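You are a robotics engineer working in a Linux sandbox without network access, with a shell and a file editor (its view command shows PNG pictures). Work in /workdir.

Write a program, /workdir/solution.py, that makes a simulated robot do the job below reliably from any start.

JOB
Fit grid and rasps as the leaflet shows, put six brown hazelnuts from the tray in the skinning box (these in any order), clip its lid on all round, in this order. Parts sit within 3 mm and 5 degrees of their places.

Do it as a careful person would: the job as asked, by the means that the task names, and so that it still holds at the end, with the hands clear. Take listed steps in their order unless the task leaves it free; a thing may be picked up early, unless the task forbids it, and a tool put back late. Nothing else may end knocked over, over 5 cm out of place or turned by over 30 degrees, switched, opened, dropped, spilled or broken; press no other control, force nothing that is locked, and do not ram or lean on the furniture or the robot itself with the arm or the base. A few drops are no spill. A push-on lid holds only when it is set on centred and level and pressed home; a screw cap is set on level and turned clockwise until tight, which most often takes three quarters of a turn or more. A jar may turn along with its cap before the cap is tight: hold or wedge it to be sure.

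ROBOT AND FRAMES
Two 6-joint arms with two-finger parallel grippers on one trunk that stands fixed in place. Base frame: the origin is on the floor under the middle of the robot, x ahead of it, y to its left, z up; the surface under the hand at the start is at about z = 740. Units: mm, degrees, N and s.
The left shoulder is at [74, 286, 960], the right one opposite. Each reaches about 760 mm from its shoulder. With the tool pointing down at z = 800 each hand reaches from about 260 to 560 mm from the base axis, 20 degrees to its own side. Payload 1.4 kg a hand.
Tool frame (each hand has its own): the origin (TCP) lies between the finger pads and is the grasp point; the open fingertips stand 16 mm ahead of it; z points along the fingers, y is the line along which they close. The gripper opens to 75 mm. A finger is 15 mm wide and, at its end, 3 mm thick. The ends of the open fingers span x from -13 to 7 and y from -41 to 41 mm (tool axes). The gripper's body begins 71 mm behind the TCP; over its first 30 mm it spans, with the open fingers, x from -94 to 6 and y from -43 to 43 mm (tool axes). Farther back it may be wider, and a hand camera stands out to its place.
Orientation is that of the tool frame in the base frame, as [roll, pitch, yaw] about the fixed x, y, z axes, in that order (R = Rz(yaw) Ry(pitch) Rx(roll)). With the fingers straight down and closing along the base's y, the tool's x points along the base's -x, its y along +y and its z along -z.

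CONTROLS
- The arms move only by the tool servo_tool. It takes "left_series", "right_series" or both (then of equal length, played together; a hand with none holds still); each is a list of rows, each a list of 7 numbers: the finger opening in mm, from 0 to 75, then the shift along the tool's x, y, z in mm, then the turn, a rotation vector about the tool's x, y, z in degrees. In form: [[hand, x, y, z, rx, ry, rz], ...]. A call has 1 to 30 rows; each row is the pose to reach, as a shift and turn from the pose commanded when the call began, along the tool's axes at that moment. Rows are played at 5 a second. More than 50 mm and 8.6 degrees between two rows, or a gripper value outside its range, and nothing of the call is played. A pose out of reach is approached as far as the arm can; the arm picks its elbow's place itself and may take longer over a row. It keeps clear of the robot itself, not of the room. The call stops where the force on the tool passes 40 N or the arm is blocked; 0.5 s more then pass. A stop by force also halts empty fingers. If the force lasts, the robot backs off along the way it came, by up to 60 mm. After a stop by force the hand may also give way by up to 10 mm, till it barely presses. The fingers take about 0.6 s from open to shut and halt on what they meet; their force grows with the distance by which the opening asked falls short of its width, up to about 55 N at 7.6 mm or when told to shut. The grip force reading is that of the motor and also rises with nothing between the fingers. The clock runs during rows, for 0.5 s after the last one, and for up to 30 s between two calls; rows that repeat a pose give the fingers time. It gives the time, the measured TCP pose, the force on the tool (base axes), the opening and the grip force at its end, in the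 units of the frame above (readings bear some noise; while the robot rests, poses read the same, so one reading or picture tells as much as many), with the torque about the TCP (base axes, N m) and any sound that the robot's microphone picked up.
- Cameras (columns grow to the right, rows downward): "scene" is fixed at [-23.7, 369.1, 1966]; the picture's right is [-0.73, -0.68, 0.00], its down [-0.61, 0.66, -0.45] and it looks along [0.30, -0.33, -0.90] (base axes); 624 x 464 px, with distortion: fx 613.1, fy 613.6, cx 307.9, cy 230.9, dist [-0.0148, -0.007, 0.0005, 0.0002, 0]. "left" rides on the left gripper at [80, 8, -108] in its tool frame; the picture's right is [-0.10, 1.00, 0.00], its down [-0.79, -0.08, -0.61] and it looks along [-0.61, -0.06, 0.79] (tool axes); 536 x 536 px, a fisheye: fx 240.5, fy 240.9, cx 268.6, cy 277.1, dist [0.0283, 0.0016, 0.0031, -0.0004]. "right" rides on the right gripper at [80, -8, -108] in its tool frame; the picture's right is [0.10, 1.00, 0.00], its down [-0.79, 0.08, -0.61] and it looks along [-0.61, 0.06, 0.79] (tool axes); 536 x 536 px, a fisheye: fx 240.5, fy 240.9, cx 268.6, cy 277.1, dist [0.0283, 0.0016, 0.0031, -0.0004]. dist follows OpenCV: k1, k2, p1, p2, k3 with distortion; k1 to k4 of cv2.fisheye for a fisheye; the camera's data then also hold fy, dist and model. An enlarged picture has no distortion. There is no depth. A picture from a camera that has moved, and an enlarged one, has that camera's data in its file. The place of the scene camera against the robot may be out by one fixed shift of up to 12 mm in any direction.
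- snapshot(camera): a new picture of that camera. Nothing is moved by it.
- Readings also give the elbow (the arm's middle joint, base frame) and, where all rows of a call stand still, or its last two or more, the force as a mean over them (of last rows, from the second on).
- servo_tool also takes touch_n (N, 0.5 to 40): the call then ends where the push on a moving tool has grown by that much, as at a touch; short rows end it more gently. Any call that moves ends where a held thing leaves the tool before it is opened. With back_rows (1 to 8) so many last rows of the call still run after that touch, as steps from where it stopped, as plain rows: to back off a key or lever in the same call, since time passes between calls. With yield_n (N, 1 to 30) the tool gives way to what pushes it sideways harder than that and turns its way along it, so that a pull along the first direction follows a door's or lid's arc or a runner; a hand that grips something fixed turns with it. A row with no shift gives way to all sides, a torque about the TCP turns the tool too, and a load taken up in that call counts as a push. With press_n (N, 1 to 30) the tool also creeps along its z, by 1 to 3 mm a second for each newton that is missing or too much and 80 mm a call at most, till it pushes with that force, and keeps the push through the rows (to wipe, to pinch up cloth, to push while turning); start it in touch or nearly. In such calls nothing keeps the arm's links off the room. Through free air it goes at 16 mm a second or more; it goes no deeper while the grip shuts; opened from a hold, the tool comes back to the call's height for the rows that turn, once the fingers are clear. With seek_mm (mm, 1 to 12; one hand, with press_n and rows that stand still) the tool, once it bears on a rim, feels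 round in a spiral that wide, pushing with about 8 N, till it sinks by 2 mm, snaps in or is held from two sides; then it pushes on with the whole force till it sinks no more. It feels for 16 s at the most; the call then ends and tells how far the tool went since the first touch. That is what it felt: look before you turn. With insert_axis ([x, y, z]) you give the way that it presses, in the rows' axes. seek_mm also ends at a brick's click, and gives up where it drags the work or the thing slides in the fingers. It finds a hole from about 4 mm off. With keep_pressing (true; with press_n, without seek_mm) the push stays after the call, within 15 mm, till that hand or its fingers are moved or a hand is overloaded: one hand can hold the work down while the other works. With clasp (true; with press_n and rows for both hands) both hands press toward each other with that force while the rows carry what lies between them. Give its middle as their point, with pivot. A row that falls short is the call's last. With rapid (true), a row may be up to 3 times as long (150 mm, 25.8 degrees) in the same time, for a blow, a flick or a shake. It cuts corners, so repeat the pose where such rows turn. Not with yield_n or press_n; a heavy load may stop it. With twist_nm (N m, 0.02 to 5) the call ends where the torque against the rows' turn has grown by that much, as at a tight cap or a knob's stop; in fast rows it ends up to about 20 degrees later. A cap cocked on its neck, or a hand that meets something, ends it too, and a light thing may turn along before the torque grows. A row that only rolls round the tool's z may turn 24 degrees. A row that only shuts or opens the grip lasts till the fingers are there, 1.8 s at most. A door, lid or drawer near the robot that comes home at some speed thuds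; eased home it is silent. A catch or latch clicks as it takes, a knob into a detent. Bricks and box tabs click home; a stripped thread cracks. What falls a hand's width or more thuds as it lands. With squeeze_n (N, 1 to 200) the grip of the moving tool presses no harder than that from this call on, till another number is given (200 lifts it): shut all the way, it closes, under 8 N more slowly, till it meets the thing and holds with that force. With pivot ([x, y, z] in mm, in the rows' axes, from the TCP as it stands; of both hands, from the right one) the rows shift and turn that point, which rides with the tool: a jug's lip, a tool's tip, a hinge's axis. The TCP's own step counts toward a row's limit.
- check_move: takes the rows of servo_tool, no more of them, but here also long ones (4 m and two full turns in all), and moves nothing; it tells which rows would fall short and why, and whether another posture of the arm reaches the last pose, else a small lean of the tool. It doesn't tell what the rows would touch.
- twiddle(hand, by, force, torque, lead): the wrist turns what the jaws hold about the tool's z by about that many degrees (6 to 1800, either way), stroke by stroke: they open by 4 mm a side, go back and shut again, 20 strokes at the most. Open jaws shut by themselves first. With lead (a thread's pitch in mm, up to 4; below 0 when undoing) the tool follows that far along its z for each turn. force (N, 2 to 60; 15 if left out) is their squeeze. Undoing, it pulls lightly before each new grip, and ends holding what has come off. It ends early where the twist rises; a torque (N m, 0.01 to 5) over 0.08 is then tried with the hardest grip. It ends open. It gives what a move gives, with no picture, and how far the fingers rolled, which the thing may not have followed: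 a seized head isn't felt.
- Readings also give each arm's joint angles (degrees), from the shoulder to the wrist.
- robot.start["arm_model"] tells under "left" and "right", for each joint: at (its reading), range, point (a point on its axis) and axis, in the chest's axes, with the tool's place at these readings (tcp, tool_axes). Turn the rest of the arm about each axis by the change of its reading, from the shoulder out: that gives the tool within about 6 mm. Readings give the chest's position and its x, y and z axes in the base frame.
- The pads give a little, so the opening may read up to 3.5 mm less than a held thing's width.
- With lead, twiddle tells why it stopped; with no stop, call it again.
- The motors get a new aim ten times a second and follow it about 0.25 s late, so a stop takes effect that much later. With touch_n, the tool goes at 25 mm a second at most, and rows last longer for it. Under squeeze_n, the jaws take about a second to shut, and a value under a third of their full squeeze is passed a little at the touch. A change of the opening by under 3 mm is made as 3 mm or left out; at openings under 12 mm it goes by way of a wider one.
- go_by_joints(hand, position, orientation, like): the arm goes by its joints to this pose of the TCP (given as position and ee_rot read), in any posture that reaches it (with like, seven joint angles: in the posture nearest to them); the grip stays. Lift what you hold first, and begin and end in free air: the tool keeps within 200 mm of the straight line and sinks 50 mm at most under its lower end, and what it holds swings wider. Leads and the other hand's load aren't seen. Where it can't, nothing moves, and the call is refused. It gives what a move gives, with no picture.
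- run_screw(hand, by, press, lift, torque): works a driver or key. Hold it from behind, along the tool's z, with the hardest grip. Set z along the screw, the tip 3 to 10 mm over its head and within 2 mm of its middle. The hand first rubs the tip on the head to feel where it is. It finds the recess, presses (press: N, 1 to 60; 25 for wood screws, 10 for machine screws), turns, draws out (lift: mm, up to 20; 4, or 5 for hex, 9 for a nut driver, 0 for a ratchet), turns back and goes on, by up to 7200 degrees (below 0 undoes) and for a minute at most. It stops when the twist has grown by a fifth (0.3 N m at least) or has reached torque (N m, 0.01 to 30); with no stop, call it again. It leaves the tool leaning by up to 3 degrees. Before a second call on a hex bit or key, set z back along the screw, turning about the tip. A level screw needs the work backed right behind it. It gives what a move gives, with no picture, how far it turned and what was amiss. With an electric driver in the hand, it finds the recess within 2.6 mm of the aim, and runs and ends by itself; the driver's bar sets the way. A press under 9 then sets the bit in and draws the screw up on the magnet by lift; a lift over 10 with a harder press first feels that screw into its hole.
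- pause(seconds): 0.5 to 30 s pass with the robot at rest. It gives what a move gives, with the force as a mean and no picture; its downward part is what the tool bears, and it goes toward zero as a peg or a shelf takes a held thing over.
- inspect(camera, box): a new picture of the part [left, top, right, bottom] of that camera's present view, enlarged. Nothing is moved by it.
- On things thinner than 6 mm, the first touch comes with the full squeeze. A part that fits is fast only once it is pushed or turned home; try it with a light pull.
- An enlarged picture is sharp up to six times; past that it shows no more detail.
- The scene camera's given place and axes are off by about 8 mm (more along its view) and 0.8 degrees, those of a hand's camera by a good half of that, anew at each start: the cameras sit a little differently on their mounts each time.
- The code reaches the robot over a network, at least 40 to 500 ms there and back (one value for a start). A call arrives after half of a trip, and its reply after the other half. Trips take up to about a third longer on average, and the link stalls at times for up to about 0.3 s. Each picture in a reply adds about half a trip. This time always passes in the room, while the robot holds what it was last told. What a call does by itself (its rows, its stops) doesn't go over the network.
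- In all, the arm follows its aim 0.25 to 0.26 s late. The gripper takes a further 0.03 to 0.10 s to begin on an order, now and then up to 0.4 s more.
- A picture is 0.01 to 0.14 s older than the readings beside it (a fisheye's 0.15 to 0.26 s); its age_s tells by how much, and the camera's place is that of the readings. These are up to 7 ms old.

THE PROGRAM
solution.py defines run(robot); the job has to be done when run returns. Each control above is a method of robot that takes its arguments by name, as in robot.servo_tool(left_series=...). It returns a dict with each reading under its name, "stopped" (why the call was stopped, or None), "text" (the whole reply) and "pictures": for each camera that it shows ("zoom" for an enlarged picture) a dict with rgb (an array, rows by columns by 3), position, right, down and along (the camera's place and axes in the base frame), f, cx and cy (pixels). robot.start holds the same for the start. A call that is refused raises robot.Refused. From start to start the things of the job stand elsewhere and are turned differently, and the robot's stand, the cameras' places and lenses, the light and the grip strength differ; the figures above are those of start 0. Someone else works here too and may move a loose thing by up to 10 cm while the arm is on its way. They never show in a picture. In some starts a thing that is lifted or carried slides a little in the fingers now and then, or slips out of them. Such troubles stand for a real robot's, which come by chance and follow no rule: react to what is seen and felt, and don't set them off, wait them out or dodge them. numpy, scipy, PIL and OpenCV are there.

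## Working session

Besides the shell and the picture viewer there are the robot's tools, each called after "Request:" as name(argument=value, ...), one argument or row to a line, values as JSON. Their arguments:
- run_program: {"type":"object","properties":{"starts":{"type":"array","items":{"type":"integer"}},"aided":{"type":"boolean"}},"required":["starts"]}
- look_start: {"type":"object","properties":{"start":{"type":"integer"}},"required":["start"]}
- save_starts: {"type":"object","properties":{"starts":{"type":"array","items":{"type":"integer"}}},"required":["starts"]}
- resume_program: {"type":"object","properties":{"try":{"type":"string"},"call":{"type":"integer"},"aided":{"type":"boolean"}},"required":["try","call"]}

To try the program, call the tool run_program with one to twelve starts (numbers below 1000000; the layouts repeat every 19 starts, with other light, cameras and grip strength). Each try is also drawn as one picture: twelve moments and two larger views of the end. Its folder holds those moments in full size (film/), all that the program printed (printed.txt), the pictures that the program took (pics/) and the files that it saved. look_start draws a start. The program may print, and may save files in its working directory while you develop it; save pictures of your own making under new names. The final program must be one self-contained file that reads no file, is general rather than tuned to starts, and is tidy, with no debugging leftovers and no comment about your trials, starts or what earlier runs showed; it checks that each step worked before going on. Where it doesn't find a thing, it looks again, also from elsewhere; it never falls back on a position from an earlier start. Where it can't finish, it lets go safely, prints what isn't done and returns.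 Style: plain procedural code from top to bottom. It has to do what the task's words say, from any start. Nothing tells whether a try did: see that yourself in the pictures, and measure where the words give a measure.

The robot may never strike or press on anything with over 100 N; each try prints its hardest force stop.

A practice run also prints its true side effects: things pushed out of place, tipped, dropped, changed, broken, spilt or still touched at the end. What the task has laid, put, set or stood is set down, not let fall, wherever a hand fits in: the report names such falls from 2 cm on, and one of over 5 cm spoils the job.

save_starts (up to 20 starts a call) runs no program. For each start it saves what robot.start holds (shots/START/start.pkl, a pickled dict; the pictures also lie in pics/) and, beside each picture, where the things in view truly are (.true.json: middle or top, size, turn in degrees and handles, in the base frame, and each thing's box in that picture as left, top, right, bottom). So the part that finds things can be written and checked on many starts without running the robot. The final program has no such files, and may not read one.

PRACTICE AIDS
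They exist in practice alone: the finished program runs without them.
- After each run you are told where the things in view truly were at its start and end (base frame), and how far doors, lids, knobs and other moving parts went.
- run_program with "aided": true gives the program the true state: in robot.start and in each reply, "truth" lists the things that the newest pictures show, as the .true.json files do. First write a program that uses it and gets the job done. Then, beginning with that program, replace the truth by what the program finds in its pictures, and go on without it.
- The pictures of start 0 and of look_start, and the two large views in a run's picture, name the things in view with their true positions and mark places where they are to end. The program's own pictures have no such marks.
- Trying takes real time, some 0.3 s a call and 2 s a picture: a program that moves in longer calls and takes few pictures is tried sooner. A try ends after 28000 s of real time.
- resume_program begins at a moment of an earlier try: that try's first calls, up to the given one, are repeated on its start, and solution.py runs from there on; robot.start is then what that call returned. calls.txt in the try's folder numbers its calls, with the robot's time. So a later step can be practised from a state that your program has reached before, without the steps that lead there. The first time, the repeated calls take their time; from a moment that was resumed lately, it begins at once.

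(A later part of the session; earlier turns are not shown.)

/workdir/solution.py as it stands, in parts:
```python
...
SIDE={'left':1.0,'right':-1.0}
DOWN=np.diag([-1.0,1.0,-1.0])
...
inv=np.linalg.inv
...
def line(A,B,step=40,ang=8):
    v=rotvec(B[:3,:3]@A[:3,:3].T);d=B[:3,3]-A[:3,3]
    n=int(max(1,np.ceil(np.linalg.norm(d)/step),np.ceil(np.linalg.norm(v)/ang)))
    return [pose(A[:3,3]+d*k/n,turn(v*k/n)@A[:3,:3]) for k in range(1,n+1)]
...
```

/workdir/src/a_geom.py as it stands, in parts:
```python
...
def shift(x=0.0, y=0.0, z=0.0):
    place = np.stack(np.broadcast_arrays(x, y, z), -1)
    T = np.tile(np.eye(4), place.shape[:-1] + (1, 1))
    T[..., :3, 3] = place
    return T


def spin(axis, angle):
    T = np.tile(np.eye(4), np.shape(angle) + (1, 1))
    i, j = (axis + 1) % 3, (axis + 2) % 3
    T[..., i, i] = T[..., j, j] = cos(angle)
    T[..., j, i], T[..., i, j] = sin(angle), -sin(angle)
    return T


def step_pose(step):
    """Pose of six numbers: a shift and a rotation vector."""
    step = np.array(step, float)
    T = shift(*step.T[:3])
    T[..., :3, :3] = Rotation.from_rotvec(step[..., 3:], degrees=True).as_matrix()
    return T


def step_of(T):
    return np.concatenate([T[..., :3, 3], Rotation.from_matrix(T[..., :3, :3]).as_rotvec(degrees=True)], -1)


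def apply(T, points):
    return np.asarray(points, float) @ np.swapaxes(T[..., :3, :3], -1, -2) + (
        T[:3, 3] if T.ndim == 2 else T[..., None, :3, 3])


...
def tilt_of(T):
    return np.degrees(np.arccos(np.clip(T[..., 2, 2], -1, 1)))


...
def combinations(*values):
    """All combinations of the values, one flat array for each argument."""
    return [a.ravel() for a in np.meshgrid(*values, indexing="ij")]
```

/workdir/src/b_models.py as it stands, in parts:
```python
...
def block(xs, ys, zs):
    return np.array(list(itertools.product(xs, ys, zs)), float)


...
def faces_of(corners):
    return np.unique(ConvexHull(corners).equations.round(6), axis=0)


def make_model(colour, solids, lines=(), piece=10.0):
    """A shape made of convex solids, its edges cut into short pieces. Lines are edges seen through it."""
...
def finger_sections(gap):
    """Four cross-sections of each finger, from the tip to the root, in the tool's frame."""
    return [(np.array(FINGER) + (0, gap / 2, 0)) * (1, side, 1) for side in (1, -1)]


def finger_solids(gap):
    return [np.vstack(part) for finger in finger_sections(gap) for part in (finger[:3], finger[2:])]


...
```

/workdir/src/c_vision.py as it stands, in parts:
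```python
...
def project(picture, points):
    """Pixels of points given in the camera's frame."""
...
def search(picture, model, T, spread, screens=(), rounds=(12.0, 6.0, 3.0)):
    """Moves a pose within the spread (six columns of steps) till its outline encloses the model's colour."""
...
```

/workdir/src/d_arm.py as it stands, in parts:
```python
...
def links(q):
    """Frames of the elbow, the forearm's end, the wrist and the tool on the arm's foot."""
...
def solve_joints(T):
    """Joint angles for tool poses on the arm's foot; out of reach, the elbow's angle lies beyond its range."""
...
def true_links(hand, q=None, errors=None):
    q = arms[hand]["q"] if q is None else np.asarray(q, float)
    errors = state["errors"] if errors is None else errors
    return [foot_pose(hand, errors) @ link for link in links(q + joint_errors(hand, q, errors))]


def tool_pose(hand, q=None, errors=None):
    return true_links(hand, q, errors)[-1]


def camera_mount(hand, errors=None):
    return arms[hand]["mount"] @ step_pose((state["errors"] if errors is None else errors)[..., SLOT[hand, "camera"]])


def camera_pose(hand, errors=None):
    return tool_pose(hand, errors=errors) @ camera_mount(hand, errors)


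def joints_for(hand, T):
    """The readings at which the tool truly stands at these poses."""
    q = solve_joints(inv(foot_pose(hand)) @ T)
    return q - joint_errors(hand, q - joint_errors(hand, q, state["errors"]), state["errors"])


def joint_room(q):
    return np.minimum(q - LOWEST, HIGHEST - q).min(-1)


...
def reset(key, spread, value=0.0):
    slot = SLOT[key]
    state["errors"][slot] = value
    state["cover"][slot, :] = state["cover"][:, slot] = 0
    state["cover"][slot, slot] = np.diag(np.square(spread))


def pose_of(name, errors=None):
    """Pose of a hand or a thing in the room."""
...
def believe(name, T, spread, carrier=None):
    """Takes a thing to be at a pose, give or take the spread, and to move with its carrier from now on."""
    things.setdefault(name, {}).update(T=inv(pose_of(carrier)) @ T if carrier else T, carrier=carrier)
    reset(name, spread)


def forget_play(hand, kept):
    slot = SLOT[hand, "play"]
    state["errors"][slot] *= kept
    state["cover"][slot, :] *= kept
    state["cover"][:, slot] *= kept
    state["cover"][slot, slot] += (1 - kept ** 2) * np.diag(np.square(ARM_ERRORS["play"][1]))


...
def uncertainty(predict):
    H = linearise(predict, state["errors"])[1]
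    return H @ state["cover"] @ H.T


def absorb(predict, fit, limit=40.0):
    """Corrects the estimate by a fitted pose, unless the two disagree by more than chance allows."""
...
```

View /workdir/v/a.png

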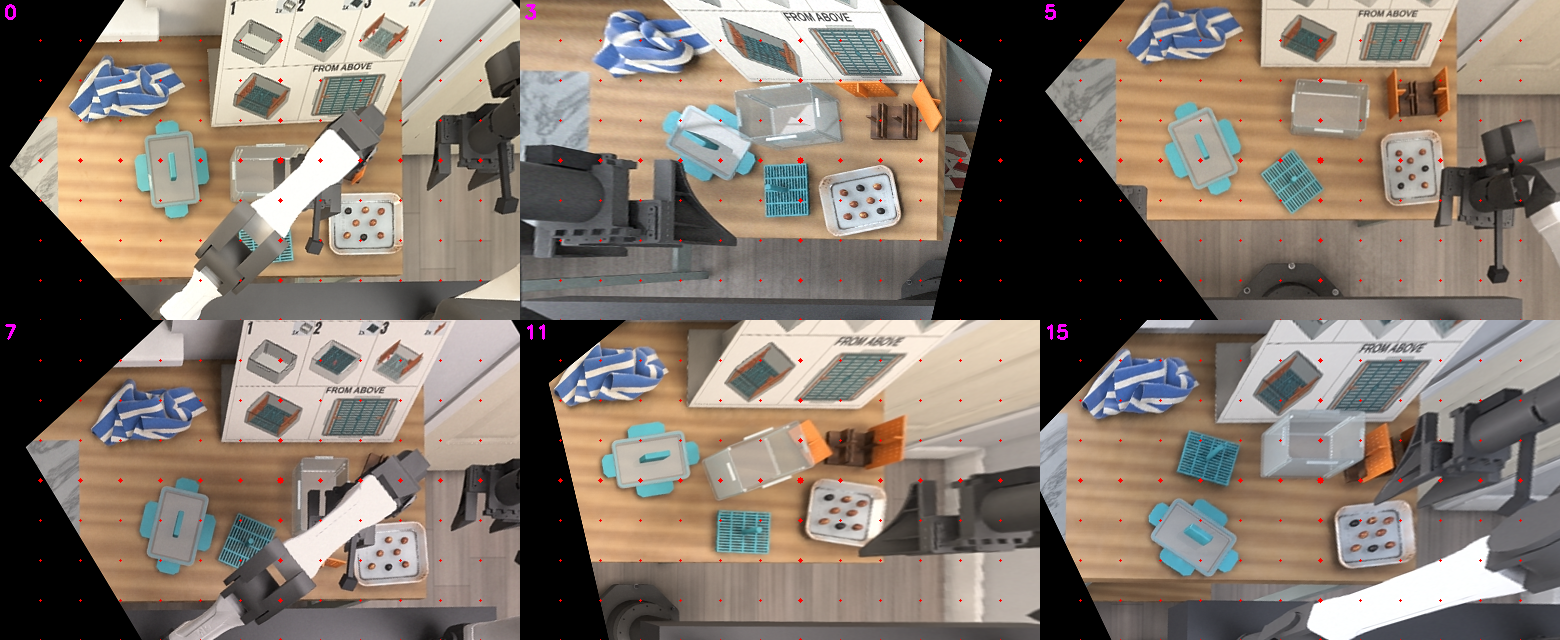

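```bash
cd /workdir; cat > src/e_room.py <<'EOF'


# ------------------------------------------------------------------ room to move

def walls(a, b, thickness, height):
    return ([((s * (a - thickness), s * a), (-b, b), (0, height)) for s in (1, -1)]
            + [((-a, a), (s * (b - thickness), s * b), (0, height)) for s in (1, -1)])


BULK = dict(box=walls(85, 55, 3, 70) + [((-85, 85), (-55, 55), (0, 15))],
            grid=[((-63, 63), (-50.5, 50.5), (0, 11)), ((-6.5, 6.5), (-6.5, 6.5), (0, 48))],
            rasp=[((-2, 2), (-51, 51), (0, 56)), ((2, 22), (-2, 2), (30, 56))],
            lid=[((-90, 90), (-60, 60), (0, 10)), ((-119, 119), (-28, 28), (2, 8)), ((-45, 45), (-89, 89), (2, 8)),
                 ((-30, 30), (-7, 7), (10, 34))],
            rack=[((-55, 55), (-40, 40), (0, 38))],
            tray=walls(90, 75, 14, 16),
            nut=[((-7, 7), (-7, 7), (0, 15))])
STAND = (np.eye(4), ((-300, 135), (-450, 450), (0, 895)))
FOREARM = ((0, 275), (-40, 40), (25, 95))
WRIST = ((-35, 105), (-40, 40), (-105, 30))
GRIPPER = [((-100, 8), (-50, 50), (-165, -58)), ((-40, 8), (-22, 22), (-58, 16)), ((0, 98), (-20, 20), (-135, -100))]


def kind_of(name):
    return name.split()[-1]


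def spaced(first, last, spacing):
    return np.linspace(first, last, 2 + int(np.max(norm(np.subtract(last, first), axis=-1)) / spacing))


def skin(first, last, spacing):
    """Points on the four sides between two four-cornered cross-sections."""
    return np.vstack([spaced(section[k - 1], section[k], spacing)[1:]
                      for section in spaced(first, last, spacing) for k in range(4)])


def block_skin(xs, ys, zs, spacing):
    return skin(*(block((x,), ys, zs)[[0, 1, 3, 2]] for x in xs), spacing)


def hand_points(gap):
    parts = [block_skin((-97, 7), (-45, 45), (-125, -62), 16), block_skin((-72, -16), (-28, 28), (-195, -125), 30),
             block_skin((0, 97), (-20, 20), (-130, -102), 16)]
    for finger in finger_sections(gap):
        parts += [skin(finger[0], finger[2], 5), skin(finger[2], finger[3], 9)]
    return np.vstack(parts)


def obstacles(hand=None, without=(), moved=None):
    """Blocks, each with its frame, that a hand must keep off. Moved things are given with the poses they will have."""
    found = [STAND, (shift(z=TABLE), ((-2000, 2000), (-2000, 2000), (-500, 0))),
             (state["leaflet"] @ spin(Y, 32), ((0, 200), (-400, 400), (-100, 340)))]
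    for name in things:
        if name not in without:
            T = moved[name] if name in (moved or {}) else pose_of(name)
            found += [(T, sides) for sides in BULK[kind_of(name)]]
    if hand:
        elbow, forearm, _, tool = true_links(OTHER[hand])
        found += [(elbow, FOREARM), (forearm, WRIST)] + [(tool, sides) for sides in GRIPPER]
    return found


def distance_to(points, blocks):
    """For each set of points, the least distance (up to 40 mm) to any of the blocks."""
    least = np.full(points.shape[:-2], 40.0)
    for T, sides in blocks:
        low, high = np.sort(sides).T
        beyond = abs(apply(inv(T @ shift(*(low + high) / 2)), points)) - (high - low) / 2
        least = np.minimum(least, np.maximum(np.maximum(beyond[..., 0], beyond[..., 1]), beyond[..., 2]).min(-1))
    return least


def thing_points(name):
    return np.vstack([block_skin(*sides, 12) for sides in BULK[kind_of(name)]])


def held_by(hand):
    return [name for name in things if things[name]["carrier"] == hand]


def clearance(hand, q, gap, blocks, load=()):
    points = np.vstack([hand_points(gap)] + [apply(inv(tool_pose(hand)) @ pose_of(name), thing_points(name))
                                             for name in load])
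    _, forearm, _, tool = true_links(hand, q)
    return distance_to(np.concatenate([apply(tool, points), apply(forearm, block_skin(*WRIST, 40))], -2), blocks)


def awkwardness(hand, poses, gap, blocks, cost=0.0, most=400):
    """Adds to each pose's cost for nearness to joint limits and to obstacles; infinite where it can't be taken."""
    q = joints_for(hand, poses)
    room = joint_room(q)
    cost = cost + np.where(room > 0, 20 / (abs(room) + 4), np.inf) + (q[:, 4] / 50) ** 2
    best = np.argsort(cost)[:min(most, np.isfinite(cost).sum())]
    total = np.full(len(poses), np.inf)
    if len(best):
        free = clearance(hand, q[best], gap, blocks)
        total[best] = cost[best] + np.where(free > 1.5, 12 / np.maximum(free, 1.5), np.inf)
    return total
EOF
cat > src/f_move.py <<'EOF'


# ------------------------------------------------------------------ moving

def require(condition, complaint):
    if not condition:
        raise RuntimeError(complaint)


def take_readings(reply):
    for hand, arm in arms.items():
        roll, pitch, yaw = reply[hand + "_ee_rot"]
        read = shift(*reply[hand + "_position"]) @ spin(Z, yaw) @ spin(Y, pitch) @ spin(X, roll)
        arm.update(read=read, q=solve_joints(inv(FOOT[hand]) @ read), gap=reply[hand + "_finger_gap"],
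                   force=np.array(reply[hand + "_ft_force"]))


def picture_pose(picture):
    T = shift(*picture["position"])
    T[:3, :3] = Rotation.from_matrix(np.array([picture[axis] for axis in ("right", "down", "along")]).T).as_matrix()
    return T


def begin(robot):
    things.clear()
    arms.update(left={}, right={})
    state.clear()
    state.update(robot=robot, errors=np.zeros(6 * len(SLOT)), cover=np.eye(6 * len(SLOT)))
    take_readings(robot.start)
    for hand, arm in arms.items():
        lens = robot.start["pictures"][hand]
        arm.update(aim=arm["q"], opening=min(arm["gap"], 75.0), lens=lens, mount=inv(arm["read"]) @ picture_pose(lens))
        for kind, (value, spread) in ARM_ERRORS.items():
            reset((hand, kind), spread, value)


def play(paths, **options):
    """Plays rows of joint angles for one hand or both. Tells whether they were played to their end."""
    for first in range(0, len(next(iter(paths.values()))), 20):
        series = {}
        for hand, path in paths.items():
            steps = step_of(inv(links(arms[hand]["aim"])[-1]) @ links(path[first:first + 20])[-1])
            series[hand + "_series"] = [[float(arms[hand]["opening"]), *row] for row in steps.tolist()]
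        reply = state["robot"].servo_tool(**series, **options)
        take_readings(reply)
        for hand, path in paths.items():
            aim = arms[hand]["q"] if reply["stopped"] else np.array(path[first:first + 20][-1])
            forget_play(hand, 0.85 * np.exp(-abs(aim - arms[hand]["aim"]).max() / 20))
            arms[hand]["aim"] = aim
        if reply["stopped"]:
            return False
    return True


def resting(path, rows=1):
    return np.vstack([path] + [path[-1]] * rows)


def straight(start, end, pace):
    """Poses along a straight line, at most pace millimetres apart."""
    step = step_of(inv(start) @ end)
    rows = 1 + int(max(norm(step[:3]) / pace, norm(step[3:]) / min(7.5, pace / 2)))
    return start @ step_pose(np.linspace(0, step, rows + 1)[1:])


def aimed_pose(hand):
    return tool_pose(hand, arms[hand]["aim"])


def follow(hand, poses, **options):
    path = joints_for(hand, poses)
    require(joint_room(path).min() > -3, "a pose is out of the arm's reach")
    return play({hand: resting(path)}, **options)


def slide(hand, T, pace=12.0, **options):
    return follow(hand, straight(aimed_pose(hand), T, pace), **options)


def set_fingers(hand, opening, **options):
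    arms[hand]["opening"] = opening
    play({hand: resting([arms[hand]["aim"]], 2)}, **options)


def joint_path(corners):
    """Rows along straight lines in joint space, each within the limits of a row."""
    path = []
    for start, end in zip(corners, corners[1:]):
        tool = links(np.linspace(start, end, 31))[-1]
        steps = step_of(inv(tool[:-1]) @ tool[1:]) * 30
        rows = 1 + int(max(norm(steps[:, :3], axis=1).max() / 28, norm(steps[:, 3:], axis=1).max() / 7.5))
        path += list(np.linspace(start, end, rows + 1)[1:])
    return np.array(path)


def travel(hand, T):
    """Takes a hand, with what it holds, to a pose by the lowest way that keeps clear of everything."""
    start, end, load = arms[hand]["aim"], joints_for(hand, T), held_by(hand)
    require(joint_room(end) > -3, "a pose is out of the arm's reach")
    blocks, gap = obstacles(hand, load), max(arms[hand]["gap"], arms[hand]["opening"])
    ends = clearance(hand, [start, end], gap, blocks, load)
    random = np.random.default_rng(0)
    for size in np.linspace(0, 1, 60):
        detours = size * (random.uniform(0, 1, (2, 1)) * (0, -70, 25, 20, 0, 0) + random.normal(0, 10, (2, 6)))
        corners = np.clip(np.linspace(start, end, 9)[[1, 7]] + detours, LOWEST - 3, HIGHEST + 3)
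        path = joint_path([start, *corners, end] if size else [start, end])
        fine = np.vstack([(np.vstack([start, path[:-1]]) + path) / 2, path])
        away = norm(links(fine)[-1][:, None, :3, 3] - links([start, end])[-1][:, :3, 3], axis=2)
        if np.all(clearance(hand, fine, gap, blocks, load) > np.minimum(18, (ends - 3 + away / 8).min(1))):
            require(play({hand: resting(path)}), "the arm was stopped on its way")
            return
    raise RuntimeError("no free way was found for the arm")


def park(hand):
    side = SIDE[hand]
    T = tool_pose(hand, (40 * side, 0, 105, 65, 0, 0))
    if norm(step_of(inv(T) @ aimed_pose(hand))) > 20:
        travel(hand, T)
EOF
cat > src/g_look.py <<'EOF'


# ------------------------------------------------------------------ looking

def take_picture(hand, points=None, margin=12):
    """A picture from a hand's camera, enlarged round the given points of the room where that gains detail."""
    lens, picture = arms[hand]["lens"], None
    if points is not None:
        pixels = project(lens, apply(inv(camera_pose(hand)), points))
        centre = np.array([lens["cx"], lens["cy"]])
        low, high = np.clip([pixels.min(0) - margin, pixels.max(0) + margin], centre - 200, centre + 200)
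        half = max((high - low).max() / 2, 40)
        middle = np.clip((low + high) / 2, centre - 200 + half, centre + 200 - half)
        if half < 160:
            box = [int(v) for v in (*(middle - half), *(middle + half))]
            picture = state["robot"].inspect(camera=hand, box=box)["pictures"]["zoom"]
    picture = picture or state["robot"].snapshot(camera=hand)["pictures"][hand]
    return dict(picture, hand=hand, float=picture["rgb"].astype(np.float32))


def model_of(name):
    return things[name].get("model", MODELS[kind_of(name)])


def screens_for(hand, name=None):
    """The solids, in a camera's frame, that may hide a thing: the two grippers and the other parts."""
    placed = []
    for owner in SIDE:
        body = [block((-100, 8), (-62, 62), (-200, -58))]
        placed += [(tool_pose(owner), solid) for solid in finger_solids(arms[owner]["gap"]) + body]
    for other in things:
        if other != name and kind_of(other) in ("grid", "rasp", "rack", "lid"):
            placed += [(pose_of(other), block(*sides)) for sides in BULK[kind_of(other)]]
    camera = inv(camera_pose(hand))
    return [faces_of(apply(camera @ T, solid)) for T, solid in placed]


def measure(picture, name):
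    """Fits a thing to a picture near where it is expected, and corrects the estimate. Tells whether it was there."""
    def predict(errors):
        return inv(camera_pose(picture["hand"], errors)) @ pose_of(name, errors)

    model, screens = model_of(name), screens_for(picture["hand"], name)
    cover = uncertainty(predict) + np.diag([0.7, 0.7, 0.7, 0.3, 0.3, 0.3]) ** 2
    guesses = [predict(state["errors"])]
    if np.trace(cover) > 8:
        guesses.append(search(picture, model, guesses[0], np.linalg.cholesky(cover), screens)[0])
    reaches = (2.5, 2, 1.2, 1.2) if name == "grid" else (4, 3, 2, 1.2, 1.2)
    fit = max((refine(picture, model, T, cover, screens, reaches) for T in guesses), key=lambda fit: fit["share"])
    return fit["share"] > 0.62 and absorb(predict, fit)


def look(hand, *names):
    """Measures things in one new picture. Tells whether the first of them was there."""
    picture = take_picture(hand, np.vstack([apply(pose_of(name), model_of(name)["corners"]) for name in names]))
    return [measure(picture, name) for name in names][0]


def find_camera(hand):
    """Measures where the camera sits on its mount, from a picture of the fingertips."""
    def predict(errors):
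        return inv(camera_mount(hand, errors))

    picture = take_picture(hand, apply(tool_pose(hand), block((-30, 7), (-48, 48), (-25, 16))))
    model = make_model("dark", finger_solids(arms[hand]["gap"]), piece=4.0)
    T = predict(state["errors"])
    screens = [faces_of(apply(T, block((-100, 8), (-70, 70), (-130, -22))))]
    cover = uncertainty(predict) + np.diag([0.5, 0.5, 0.5, 0.05, 0.05, 0.05]) ** 2
    T = search(picture, model, T, np.linalg.cholesky(cover), screens, (5, 2.5))[0]
    fit = refine(picture, model, T, cover, screens, (2, 1.2, 0.8, 0.8))
    return fit["share"] > 0.75 and absorb(predict, fit)
EOF
cat > dev/hooks.py <<'EOF'


# ================================================================== development hooks
import pickle, time
np.set_printoptions(precision=1, suppress=True, linewidth=170)
DEV = dict(n=0, calls=0, truth={}, pic=None, fits=[])
TRUE_NAME = {"box": "skinning box", "grid": "grid", "lid": "skinning box lid", "rasp": "rasp plate", "rack": "plate rack", "tray": "tray", "nut": "brown hazelnut"}


class Spy:
    def __init__(self, robot):
        self.robot, self.start, self.Refused = robot, robot.start, robot.Refused
        self.note(robot.start)

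    def note(self, r):
        if r.get("truth"):
            DEV["last"] = r["truth"]
            for t in r["truth"]:
                DEV["truth"][t["name"]] = t
        DEV["t"] = r.get("t", DEV.get("t"))

    def __getattr__(self, name):
        def call(**kw):
            r = getattr(self.robot, name)(**kw)
            DEV["calls"] += 1
            self.note(r)
            if name == "servo_tool":
                DEV["reply"] = r
                extra = [l for l in r["text"].splitlines() if not l.startswith(("left_", "right_", "chest", "t:"))]
                if r["stopped"] or any("ound" in l or "short" in l for l in extra):
                    print("   !", DEV["calls"], r["stopped"], "|".join(extra)[:300])
            return r
        return call


def flush_picture():
    p = DEV["pic"]
    if p is not None:
        im = p["rgb"].copy()
        for f in DEV["fits"]:
            if "edges" in f:
                e = f["edges"]
                for u, a, ok in zip(e["pixel"], e["along"], f["found"]):
                    cv2.line(im, tuple(((u - .5 * a) * 16).astype(int)), tuple(((u + .5 * a) * 16).astype(int)), (0, 0, 255) if ok else (255, 0, 0), 1, cv2.LINE_AA, 4)
        cv2.imwrite(f"o{DEV['n']:03d}.jpg", im[:, :, ::-1])
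    DEV.update(pic=None, fits=[])


def dump_state():
    return dict(state={k: v for k, v in state.items() if k not in ("robot", "views")}, things={k: {a: b for a, b in v.items() if a != "model"} for k, v in things.items()},
                arms={h: {k: v for k, v in a.items() if k != "lens"} for h, a in arms.items()})


_take_picture, _refine, _measure, _begin = take_picture, refine, measure, begin


def begin(robot):
    _begin(Spy(robot))


def take_picture(hand, *a, **k):
    flush_picture()
    p = _take_picture(hand, *a, **k)
    DEV.update(pic=p, n=DEV["calls"])
    pickle.dump(dict(dump_state(), pic={k: v for k, v in p.items() if k != "float"}, truth=DEV.get("last")), open(f"log{DEV['n']:03d}.pkl", "wb"))
    return p


def refine(*a, **k):
    f = _refine(*a, **k)
    DEV.setdefault("tries", []).append(f)
    return f


def measure(picture, name, *a, **k):
    DEV["tries"] = []
    before = inv(camera_pose(picture["hand"])) @ pose_of(name)
    ok = _measure(picture, name, *a, **k)
    f = max(DEV["tries"], key=lambda f: (("surprise" in f), f["share"]))
    DEV["fits"].append(f)
    d = step_of(inv(before) @ inv(camera_pose(picture["hand"])) @ pose_of(name))
    print(f"   {DEV['n']} {picture['hand'][0]} {name}: {'ok' if ok else 'NO'} {f['share']:.2f}/{f['count']} s{f.get('surprise', -1):.0f}", d)
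    return ok


def scene_picture(tag, around=None, radius=170):
    p = state["robot"].start["pictures"]["scene"]
    c = apply(inv(picture_pose(p)), pose_of("box")[:3, 3] + 50 * UP if around is None else around)
    u, w = project(p, c), p["f"] * radius / c[2]
    u = np.clip(u, w, np.array(p["rgb"].shape[1::-1]) - w)
    r = state["robot"].inspect(camera="scene", box=[int(v) for v in (*(u - w), *(u + w))])
    cv2.imwrite(f"s{DEV['calls']:03d}_{tag}.jpg", r["pictures"]["zoom"]["rgb"][:, :, ::-1])
    return r


def tell(*names):
    for t in DEV.get("last") or []:
        if any(n in t["name"] for n in names) and "inside" not in t["name"]:
            print("   truth", t["name"], *[t[k] for k in ("centre", "yaw", "tilt", "now") if k in t])


def checkpoint(tag):
    print("== checkpoint", tag, "call", DEV["calls"], "t", DEV["t"])
    pickle.dump(dump_state(), open(f"ck_{DEV['calls']:03d}.pkl", "wb"))


def restore(robot, data):
    begin(robot)
    state.update(data["state"])
    things.update(data["things"])
    for h in SIDE:
        arms[h].update(data["arms"][h])
EOF
cat > dev/x1.py <<'EOF'


def truth_start():
    k = 0
    for t in DEV["last"]:
        for name, true in TRUE_NAME.items():
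            if t["name"] == true and name != "nut":
                T = shift(*t["centre"][:2], t["foot_top_z"][0]) @ spin(Z, t["yaw"])
                if name == "rasp":
                    name, T, k = RASPS[k], T @ spin(Z, 180) @ shift(-10), k + 1
                believe(name, T, (1, 1, .2, .1, .1, .7))
    state["leaflet"] = shift(pose_of("box")[0, 3] + 125, 0, TABLE)


def view(hand, name, height=110, turn=0):
    tilt, yaw, roll, h = combinations(np.arange(-10, 50, 10), np.arange(-180, 180, 15), (-20, 0, 20), (height, height + 30))
    P = shift(*pose_of(name)[:2, 3], TABLE + 35) @ spin(Z, yaw) @ spin(Y, -tilt) @ spin(X, roll) @ DOWN @ shift(-30, 0, -h)
    c = awkwardness(hand, P, 75, obstacles(hand), (joints_for(hand, P)[:, 5] - turn) ** 2 / 900 + h / 30)
    travel(hand, P[c.argmin()])
    return look(hand, name)


def post_grasps():
    yaw, tilt = combinations(np.arange(0, 360, 10), (0, 10, 20, 30, 40))
    return shift(z=41) @ spin(Z, yaw) @ spin(Y, -tilt) @ DOWN @ shift(z=-4)


def grasp(hand, name, G, gap):
    arms[hand]["opening"] = gap
    travel(hand, shift(z=70) @ pose_of(name) @ G)
    look(hand, name)
    slide(hand, shift(z=30) @ pose_of(name) @ G)
    look(hand, name)
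    slide(hand, pose_of(name) @ G, 8)
    print("at grasp", step_of(inv(pose_of(name) @ G) @ tool_pose(hand)))
    set_fingers(hand, 0)
    print("gap", arms[hand]["gap"], DEV["reply"][hand + "_grip_force"])
    believe(name, pose_of(name), (1.5, 1.5, 1, 2, 2, 2), hand)


def hand_for(hand, name, T):
    return T @ inv(pose_of(name)) @ tool_pose(hand)


def report(tag, hand, name, goal):
    print(tag, step_of(inv(goal) @ pose_of(name)), "lag", (tool_pose(hand) - aimed_pose(hand))[:3, 3], "F", arms[hand]["force"])


def run(robot):
    begin(robot)
    truth_start()
    for h in SIDE:
        print(find_camera(h))
    for h in ("right", "left"):
        travel(h, shift(z=0) @ tool_pose(h, (40 * SIDE[h], 0, 105, 65, 0, 0)))
    for h in ("right", "left"):
        for name, turn in (("grid", 0), ("box", -60), ("box", 60), ("grid", 30)):
            view(h, name, turn=turn)
            if name == "grid":
                find_camera(h)
                arms[h]["opening"] = 16
        if h == "right":
            park(h)
    h = "left"
    G = post_grasps()
    best = []
    for flip in (0, 180):
        c = awkwardness(h, pose_of("grid") @ G, 30, obstacles(h, ["grid"]))
        c = awkwardness(h, pose_of("box") @ shift(z=4) @ spin(Z, flip) @ G, 24, obstacles(h, ["grid"]), c)
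        best.append((c.min(), flip, c.argmin()))
    _, flip, k = min(best)
    print(best, tilt_of(G[k] @ DOWN))
    grasp(h, "grid", G[k], 32)
    slide(h, shift(z=30) @ aimed_pose(h))
    look(h, "grid")
    slide(h, shift(z=60) @ aimed_pose(h))
    goal = lambda z: pose_of("box") @ shift(z=z) @ spin(Z, flip)
    travel(h, hand_for(h, "grid", goal(95)))
    look(h, "grid", "box")
    for z in (76, 76, 66, 56, 45, 25, 10, 4, 2):
        slide(h, hand_for(h, "grid", goal(z)), 4)
        look(h, "grid", "box")
        report(f"z{z}", h, "grid", goal(z))
    tell("grid", "box")
    checkpoint("grid in")
    set_fingers(h, 24)
    believe("grid", goal(4), (1, 1, .3, .2, .2, 1), "box")
    slide(h, shift(z=80) @ aimed_pose(h))
    look(h, "box", "grid")
    tell("grid", "box")
    view(h, "lid")
    yaw, tilt = combinations((0, 180), np.arange(-30, 46, 5))
    G = shift(z=24) @ spin(Z, yaw) @ spin(Y, -tilt) @ DOWN @ shift(z=-7)
    best = []
    for flip in (0, 180):
        c = awkwardness(h, pose_of("lid") @ G, 34, obstacles(h, ["lid"]), (tilt / 20) ** 2)
        c = awkwardness(h, goal(64) @ G, 30, obstacles(h, ["lid"]), c)
        best.append((c.min(), flip, c.argmin()))
    _, flip, k = min(best)
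    print(best, tilt[k])
    grasp(h, "lid", G[k], 36)
    slide(h, shift(z=30) @ aimed_pose(h))
    look(h, "lid")
    slide(h, shift(z=60) @ aimed_pose(h))
    travel(h, hand_for(h, "lid", goal(95)))
    checkpoint("lid above")
    for z in (76, 70, 66, 63, 60, 57):
        slide(h, hand_for(h, "lid", goal(z)), 3)
        look(h, "lid")
        report(f"z{z}", h, "lid", goal(z))
        tell("lid")
    scene_picture("lid")
    checkpoint("lid held")
    set_fingers(h, 36)
    believe("lid", goal(64), (1, 1, 1.5, .5, .5, 1), "box")
    slide(h, shift(z=80) @ aimed_pose(h))
    look(h, "lid")
    tell("box")
    slide(h, shift(z=10) @ aimed_pose(h))
    checkpoint("lid on")
    flush_picture()
EOF
cat src/*.py dev/hooks.py dev/x1.py > solution.py; python3 -c "import solution"
```

```text
(no output)
```

Request:
run_program(
  starts=[0,13],
  aided=true,
)

```text
start 0: the program ran to its end; ended at 117 s after 88 calls; force stops 0; side effects: none; picture: runs/006_start0/film.png
truly, at the start (base frame, mm): skinning box middle [437.0, 41.0, 775.0], turned -90.0 degrees; grid middle [281.0, 40.0, 764.0], turned -85.0 degrees; rasp plate middle [491.0, -122.0, 776.0], turned -110.0 degrees; rasp plate middle [471.0, -179.0, 776.0], turned -110.0 degrees; brown hazelnut middle [352.0, -242.0, 749.0], turned 151.0 degrees; skinning box inside top [437.0, 41.0, 755.0], turned -90.0 degrees; brown hazelnut middle [295.0, -240.0, 749.0], turned 16.0 degrees; brown hazelnut middle [356.0, -205.0, 749.0], turned -100.0 degrees; brown hazelnut middle [325.0, -222.0, 749.0], turned 127.0 degrees; brown hazelnut middle [326.0, -182.0, 749.0], turned -63.0 degrees; brown hazelnut middle [295.0, -158.0, 749.0], turned 124.0 degrees; skinning box lid middle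 [464.0, 268.0, 757.0], turned -174.0 degrees; burnt hazelnut middle [290.0, -200.0, 749.0], turned 179.0 degrees; tray middle [322.0, -203.0, 748.0], turned -90.0 degrees; burnt hazelnut middle [354.0, -163.0, 749.0], turned -116.0 degrees; skinning box right clip middle [361.0, 257.0, 746.0], turned to 0.0 degrees (shut 0.0, open 90.0)
truly, at the end (base frame, mm): skinning box middle [438.0, 41.0, 775.0], turned -90.0 degrees; grid middle [438.0, 41.0, 768.0], turned -90.0 degrees; rasp plate middle [491.0, -122.0, 776.0], turned -110.0 degrees; rasp plate middle [471.0, -179.0, 776.0], turned -110.0 degrees; brown hazelnut middle [352.0, -242.0, 749.0], turned 151.0 degrees; skinning box inside top [438.0, 41.0, 755.0], turned -90.0 degrees; brown hazelnut middle [295.0, -240.0, 749.0], turned 16.0 degrees; brown hazelnut middle [356.0, -205.0, 749.0], turned -100.0 degrees; brown hazelnut middle [325.0, -222.0, 749.0], turned 127.0 degrees; brown hazelnut middle [326.0, -182.0, 749.0], turned -63.0 degrees; brown hazelnut middle [295.0, -158.0, 749.0], turned 124.0 degrees; skinning box lid middle [438.0, 41.0, 823.0], turned 91.0 degrees; skinning box back clip middle [364.0, 41.0, 812.0], turned to 0.1 degrees (shut 0.0, open 90.0); skinning box front clip middle [511.0, 42.0, 812.0], turned to 0.1 degrees (shut 0.0, open 90.0); skinning box right clip middle [437.0, 145.0, 812.0], turned to 0.1 degrees (shut 0.0, open 90.0); skinning box left clip middle [439.0, -62.0, 812.0], turned to 0.1 degrees (shut 0.0, open 90.0)
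truly, parts that move: skinning box right clip turns from 0 (shut) to 90 (open) degrees: 0 at the start, 0 to 0.1 on the way, 0.1 at the end; skinning box front clip turns from 0 (shut) to 90 (open) degrees: 0 at the start, 0 to 0.1 on the way, 0.1 at the end; skinning box back clip turns from 0 (shut) to 90 (open) degrees: 0 at the start, 0 to 0.1 on the way, 0.1 at the end; skinning box left clip turns from 0 (shut) to 90 (open) degrees: 0 at the start, 0 to 0.1 on the way, 0.1 at the end
ox lid [464.0, 268.0, 757.0] -174.0 0
   truth skinning box back clip [472.0, 195.0, 746.0] 0.0
   truth skinning box right clip [361.0, 257.0, 746.0] 0.0
== checkpoint grid in call 56 t 80.8
   59 l box: ok 0.73/172 s20 [-0.2  1.   0.2  0.3 -0.   0. ]
   59 l grid: ok 0.96/220 s1 [-0.3 -0.1  0.3  0.1  0.1 -0.3]
   truth skinning box [437.0, 41.0, 775.0] -90.0 0
   truth grid [438.0, 40.0, 768.0] -90.0 0
   truth skinning box lid [464.0, 268.0, 757.0] -174.0 0
   truth skinning box back clip [472.0, 195.0, 746.0] 0.0
   61 l lid: ok 0.94/78 s1 [-1.3 -0.5  0.6  0.1  0.1 -0. ]
[(np.float64(inf), 0, np.int64(0)), (np.float64(2.4541862900061875), 180, np.int64(23))] 5
   63 l lid: ok 0.98/87 s1 [-0.1  0.  -0.   0.1  0.  -0.1]
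   65 l lid: ok 0.92/81 s0 [-0.4  0.3  0.1  0.1  0.  -0. ]
at grasp [-1.1 -0.8 -2.6 -0.2 -0.3  0.4]
gap 13.3 54.6
   69 l lid: ok 0.82/60 s0 [-0.2  0.7  0.4 -0.   0.  -0. ]
== checkpoint lid above call 71 t 102.4
   73 l lid: ok 0.99/69 s0 [ 0.  -0.  -0.1  0.  -0.1  0. ]
z76 [0.7 0.2 0.7 0.1 0.  0.1] lag [-0.2  0.8  0.8] F [0.3 1.1 1.2]
   truth skinning box lid [438.0, 42.0, 833.0] 91.0 0
   75 l lid: ok 0.99/69 s0 [-0. -0. -0.  0. -0.  0.]
z70 [-0.1 -0.1  1.   0.   0.1 -0. ] lag [0.1 0.  1. ] F [-0.2  0.4 -0.1]
   truth skinning box lid [438.0, 42.0, 827.0] 91.0 0
   77 l lid: ok 1.00/70 s0 [ 0. -0. -0. -0. -0.  0.]
z66 [ 0.  -0.   1.6  0.1  0.1 -0. ] lag [0.1 0.1 1.6] F [-0.8  0.4 -0.2]
   truth skinning box lid [438.0, 41.0, 824.0] 91.0 0
   79 l lid: ok 0.99/69 s0 [ 0. -0. -0.  0.  0.  0.]
z63 [-0.3 -0.1  3.7  0.   0.1  0. ] lag [ 0.1 -0.3  3.7] F [ 0.4 -0.8  1.3]
   truth skinning box lid [438.0, 41.0, 823.0] 91.0 0
   81 l lid: ok 1.00/69 s0 [ 0. -0. -0. -0. -0.  0.]
z60 [ 0.1 -0.5  6.3 -0.2  0.1  0. ] lag [0.4 0.2 6.3] F [ 2.3 -1.6  3.5]
   truth skinning box lid [438.0, 42.0, 823.0] 91.0 0
   83 l lid: ok 0.99/68 s1 [ 0. -0. -0.  0.  0.  0.]
z57 [ 0.6 -1.   9.1 -0.3  0.   0.1] lag [0.8 0.6 9.1] F [ 4.3 -2.8  4.3]
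   truth skinning box lid [438.0, 41.0, 823.0] 91.0 0
== checkpoint lid held call 84 t 111.2
   87 l lid: ok 1.00/89 s2 [ 0.7 -0.4  2.3 -0.2  0.1  0.1]
   truth skinning box [438.0, 41.0, 775.0] -90.0 0
   truth skinning box lid [438.0, 41.0, 823.0] 91.0 0
   truth skinning box back clip [364.0, 41.0, 812.0] 0.1
   truth skinning box front clip [511.0, 42.0, 812.0] 0.1
   truth skinning box right clip [437.0, 145.0, 812.0] 0.1
   truth skinning box left clip [439.0, -62.0, 812.0] 0.1
== checkpoint lid on call 88 t 116.9

start 13: the program ran to its end; ended at 153 s after 90 calls; force stops 0; side effects: none; picture: runs/006_start13/film.png
truly, at the start (base frame, mm): skinning box middle [447.0, 30.0, 775.0], turned -89.0 degrees; grid middle [297.0, 22.0, 764.0], turned 78.0 degrees; rasp plate middle [484.0, -167.0, 776.0], turned -100.0 degrees; rasp plate middle [473.0, -226.0, 776.0], turned -100.0 degrees; brown hazelnut middle [333.0, -191.0, 749.0], turned 40.0 degrees; skinning box inside top [447.0, 30.0, 755.0], turned -89.0 degrees; brown hazelnut middle [251.0, -200.0, 749.0], turned -68.0 degrees; brown hazelnut middle [273.0, -228.0, 749.0], turned 43.0 degrees; brown hazelnut middle [255.0, -257.0, 749.0], turned 67.0 degrees; brown hazelnut middle [312.0, -224.0, 749.0], turned -147.0 degrees; brown hazelnut middle [293.0, -257.0, 749.0], turned 176.0 degrees; skinning box lid middle [419.0, 275.0, 757.0], turned 53.0 degrees; burnt hazelnut middle [335.0, -251.0, 749.0], turned 160.0 degrees; tray middle [291.0, -223.0, 748.0], turned -173.0 degrees; burnt hazelnut middle [291.0, -190.0, 749.0], turned 95.0 degrees; skinning box left clip middle [357.0, 192.0, 746.0], turned to 0.0 degrees (shut 0.0, open 90.0)
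truly, at the end (base frame, mm): skinning box middle [455.0, 31.0, 775.0], turned -89.0 degrees; grid middle [455.0, 30.0, 768.0], turned 91.0 degrees; rasp plate middle [484.0, -167.0, 776.0], turned -100.0 degrees; rasp plate middle [473.0, -226.0, 776.0], turned -100.0 degrees; brown hazelnut middle [333.0, -191.0, 749.0], turned 40.0 degrees; skinning box inside top [455.0, 31.0, 755.0], turned -89.0 degrees; brown hazelnut middle [251.0, -200.0, 749.0], turned -68.0 degrees; brown hazelnut middle [273.0, -228.0, 749.0], turned 43.0 degrees; brown hazelnut middle [255.0, -257.0, 749.0], turned 67.0 degrees; brown hazelnut middle [312.0, -224.0, 749.0], turned -147.0 degrees; brown hazelnut middle [293.0, -257.0, 749.0], turned 176.0 degrees; skinning box lid middle [450.0, 31.0, 825.0], turned -89.0 degrees; skinning box front clip middle [376.0, 29.0, 817.0], turned to 0.1 degrees (shut 0.0, open 90.0); skinning box back clip middle [523.0, 32.0, 810.0], turned to 0.1 degrees (shut 0.0, open 90.0); skinning box left clip middle [447.0, 134.0, 814.0], turned to 0.1 degrees (shut 0.0, open 90.0); skinning box right clip middle [451.0, -73.0, 814.0], turned to 0.1 degrees (shut 0.0, open 90.0)
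truly, parts that move: skinning box left clip turns from 0 (shut) to 90 (open) degrees: 0 at the start, 0 to 0.1 on the way, 0.1 at the end; skinning box back clip turns from 0 (shut) to 90 (open) degrees: 0 at the start, 0 to 0.1 on the way, 0.1 at the end; skinning box right clip turns from 0 (shut) to 90 (open) degrees: 0 at the start, 0 to 0.1 on the way, 0.1 at the end; skinning box front clip turns from 0 (shut) to 90 (open) degrees: 0 at the start, 0 to 0.1 on the way, 0.1 at the end
 0.0
   truth skinning box front clip [478.0, 231.0, 746.0] 0.0
== checkpoint grid in call 58 t 102.3
   61 l box: ok 0.85/205 s13 [ 0.6  4.7  0.2  0.7 -0.1 -0.3]
   61 l grid: ok 0.97/223 s0 [-0.2  0.2  0.1  0.1  0.  -0.2]
   truth skinning box [455.0, 31.0, 775.0] -89.0 0
   truth grid [455.0, 30.0, 768.0] 91.0 0
   truth skinning box lid [419.0, 275.0, 757.0] 53.0 0
   truth skinning box left clip [357.0, 192.0, 746.0] 0.0
   truth skinning box front clip [478.0, 231.0, 746.0] 0.0
   63 l lid: ok 1.00/98 s5 [ 3.2  0.7 -1.4  0.4 -0.2  0.3]
[(np.float64(2.5170553637612905), 0, np.int64(7)), (np.float64(8.252586578300882), 180, np.int64(21))] 5
   65 l lid: ok 0.99/93 s2 [ 0.9  1.5 -0.9  0.2 -0.1 -0. ]
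   67 l lid: ok 0.93/84 s0 [ 0.3  0.5 -0.2  0.1 -0.1 -0. ]
at grasp [-1.  -2.8 -1.4  0.4 -0.3 -0. ]
gap 13.3 51.9
   71 l lid: ok 0.96/73 s1 [ 0.2 -1.2 -0.2 -0.   0.2 -0.2]
== checkpoint lid above call 73 t 131.5
   75 l lid: ok 1.00/73 s0 [-0.1  0.   0.   0.   0.  -0. ]
z76 [0.6 0.7 1.  0.1 0.  0.1] lag [ 0.6 -0.7  0.9] F [0.1 0.2 0.1]
   truth skinning box lid [451.0, 29.0, 833.0] -89.0 0
   77 l lid: ok 1.00/76 s0 [-0. -0. -0.  0.  0. -0.]
z70 [-0.1 -0.3  1.   0.   0.1 -0.1] lag [-0.3  0.1  1. ] F [ 2.2 -0.6  0.2]
   truth skinning box lid [450.0, 30.0, 827.0] -89.0 0
   79 l lid: ok 1.00/73 s0 [-0. -0. -0. -0.  0. -0.]
z66 [ 0.2 -0.3  4.5  0.1 -0.1 -0.1] lag [-0.3 -0.1  4.5] F [ 2.5 -1.7  2. ]
   truth skinning box lid [450.0, 30.0, 827.0] -89.0 0
   81 l lid: ok 1.00/73 s0 [-0. -0. -0. -0.  0. -0.]
z63 [ 0.4 -0.2  7.2  0.2 -0.2 -0.2] lag [-0.3 -0.3  7.2] F [ 1.1 -1.5  2.8]
   truth skinning box lid [450.0, 30.0, 827.0] -89.0 0
   83 l lid: ok 1.00/76 s0 [-0. -0. -0. -0. -0. -0.]
z60 [ 0.3 -0.2 10.   0.2 -0.2 -0.2] lag [-0.3 -0.2 10. ] F [ 3.1 -2.3  4.6]
   truth skinning box lid [450.0, 30.0, 827.0] -89.0 0
   85 l lid: ok 0.99/72 s0 [-0. -0.  0. -0.  0.  0.]
z57 [ 0.4 -0.3 12.9  0.3 -0.2 -0.2] lag [-0.5 -0.3 12.9] F [ 2.  -1.2  5.3]
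   truth skinning box lid [450.0, 30.0, 827.0] -89.0 0
== checkpoint lid held call 86 t 144.3
   89 l lid: ok 1.00/94 s24 [-0.4 -0.8  3.7 -2.1 -0.4 -0.1]
   truth skinning box [455.0, 31.0, 775.0] -89.0 0
   truth skinning box lid [450.0, 31.0, 825.0] -89.0 3
   truth skinning box front clip [376.0, 29.0, 817.0] 0.1
   truth skinning box back clip [523.0, 32.0, 810.0] 0.1
   truth skinning box right clip [451.0, -73.0, 814.0] 0.1
   truth skinning box left clip [447.0, 134.0, 814.0] 0.1
== checkpoint lid on call 90 t 152.5
```

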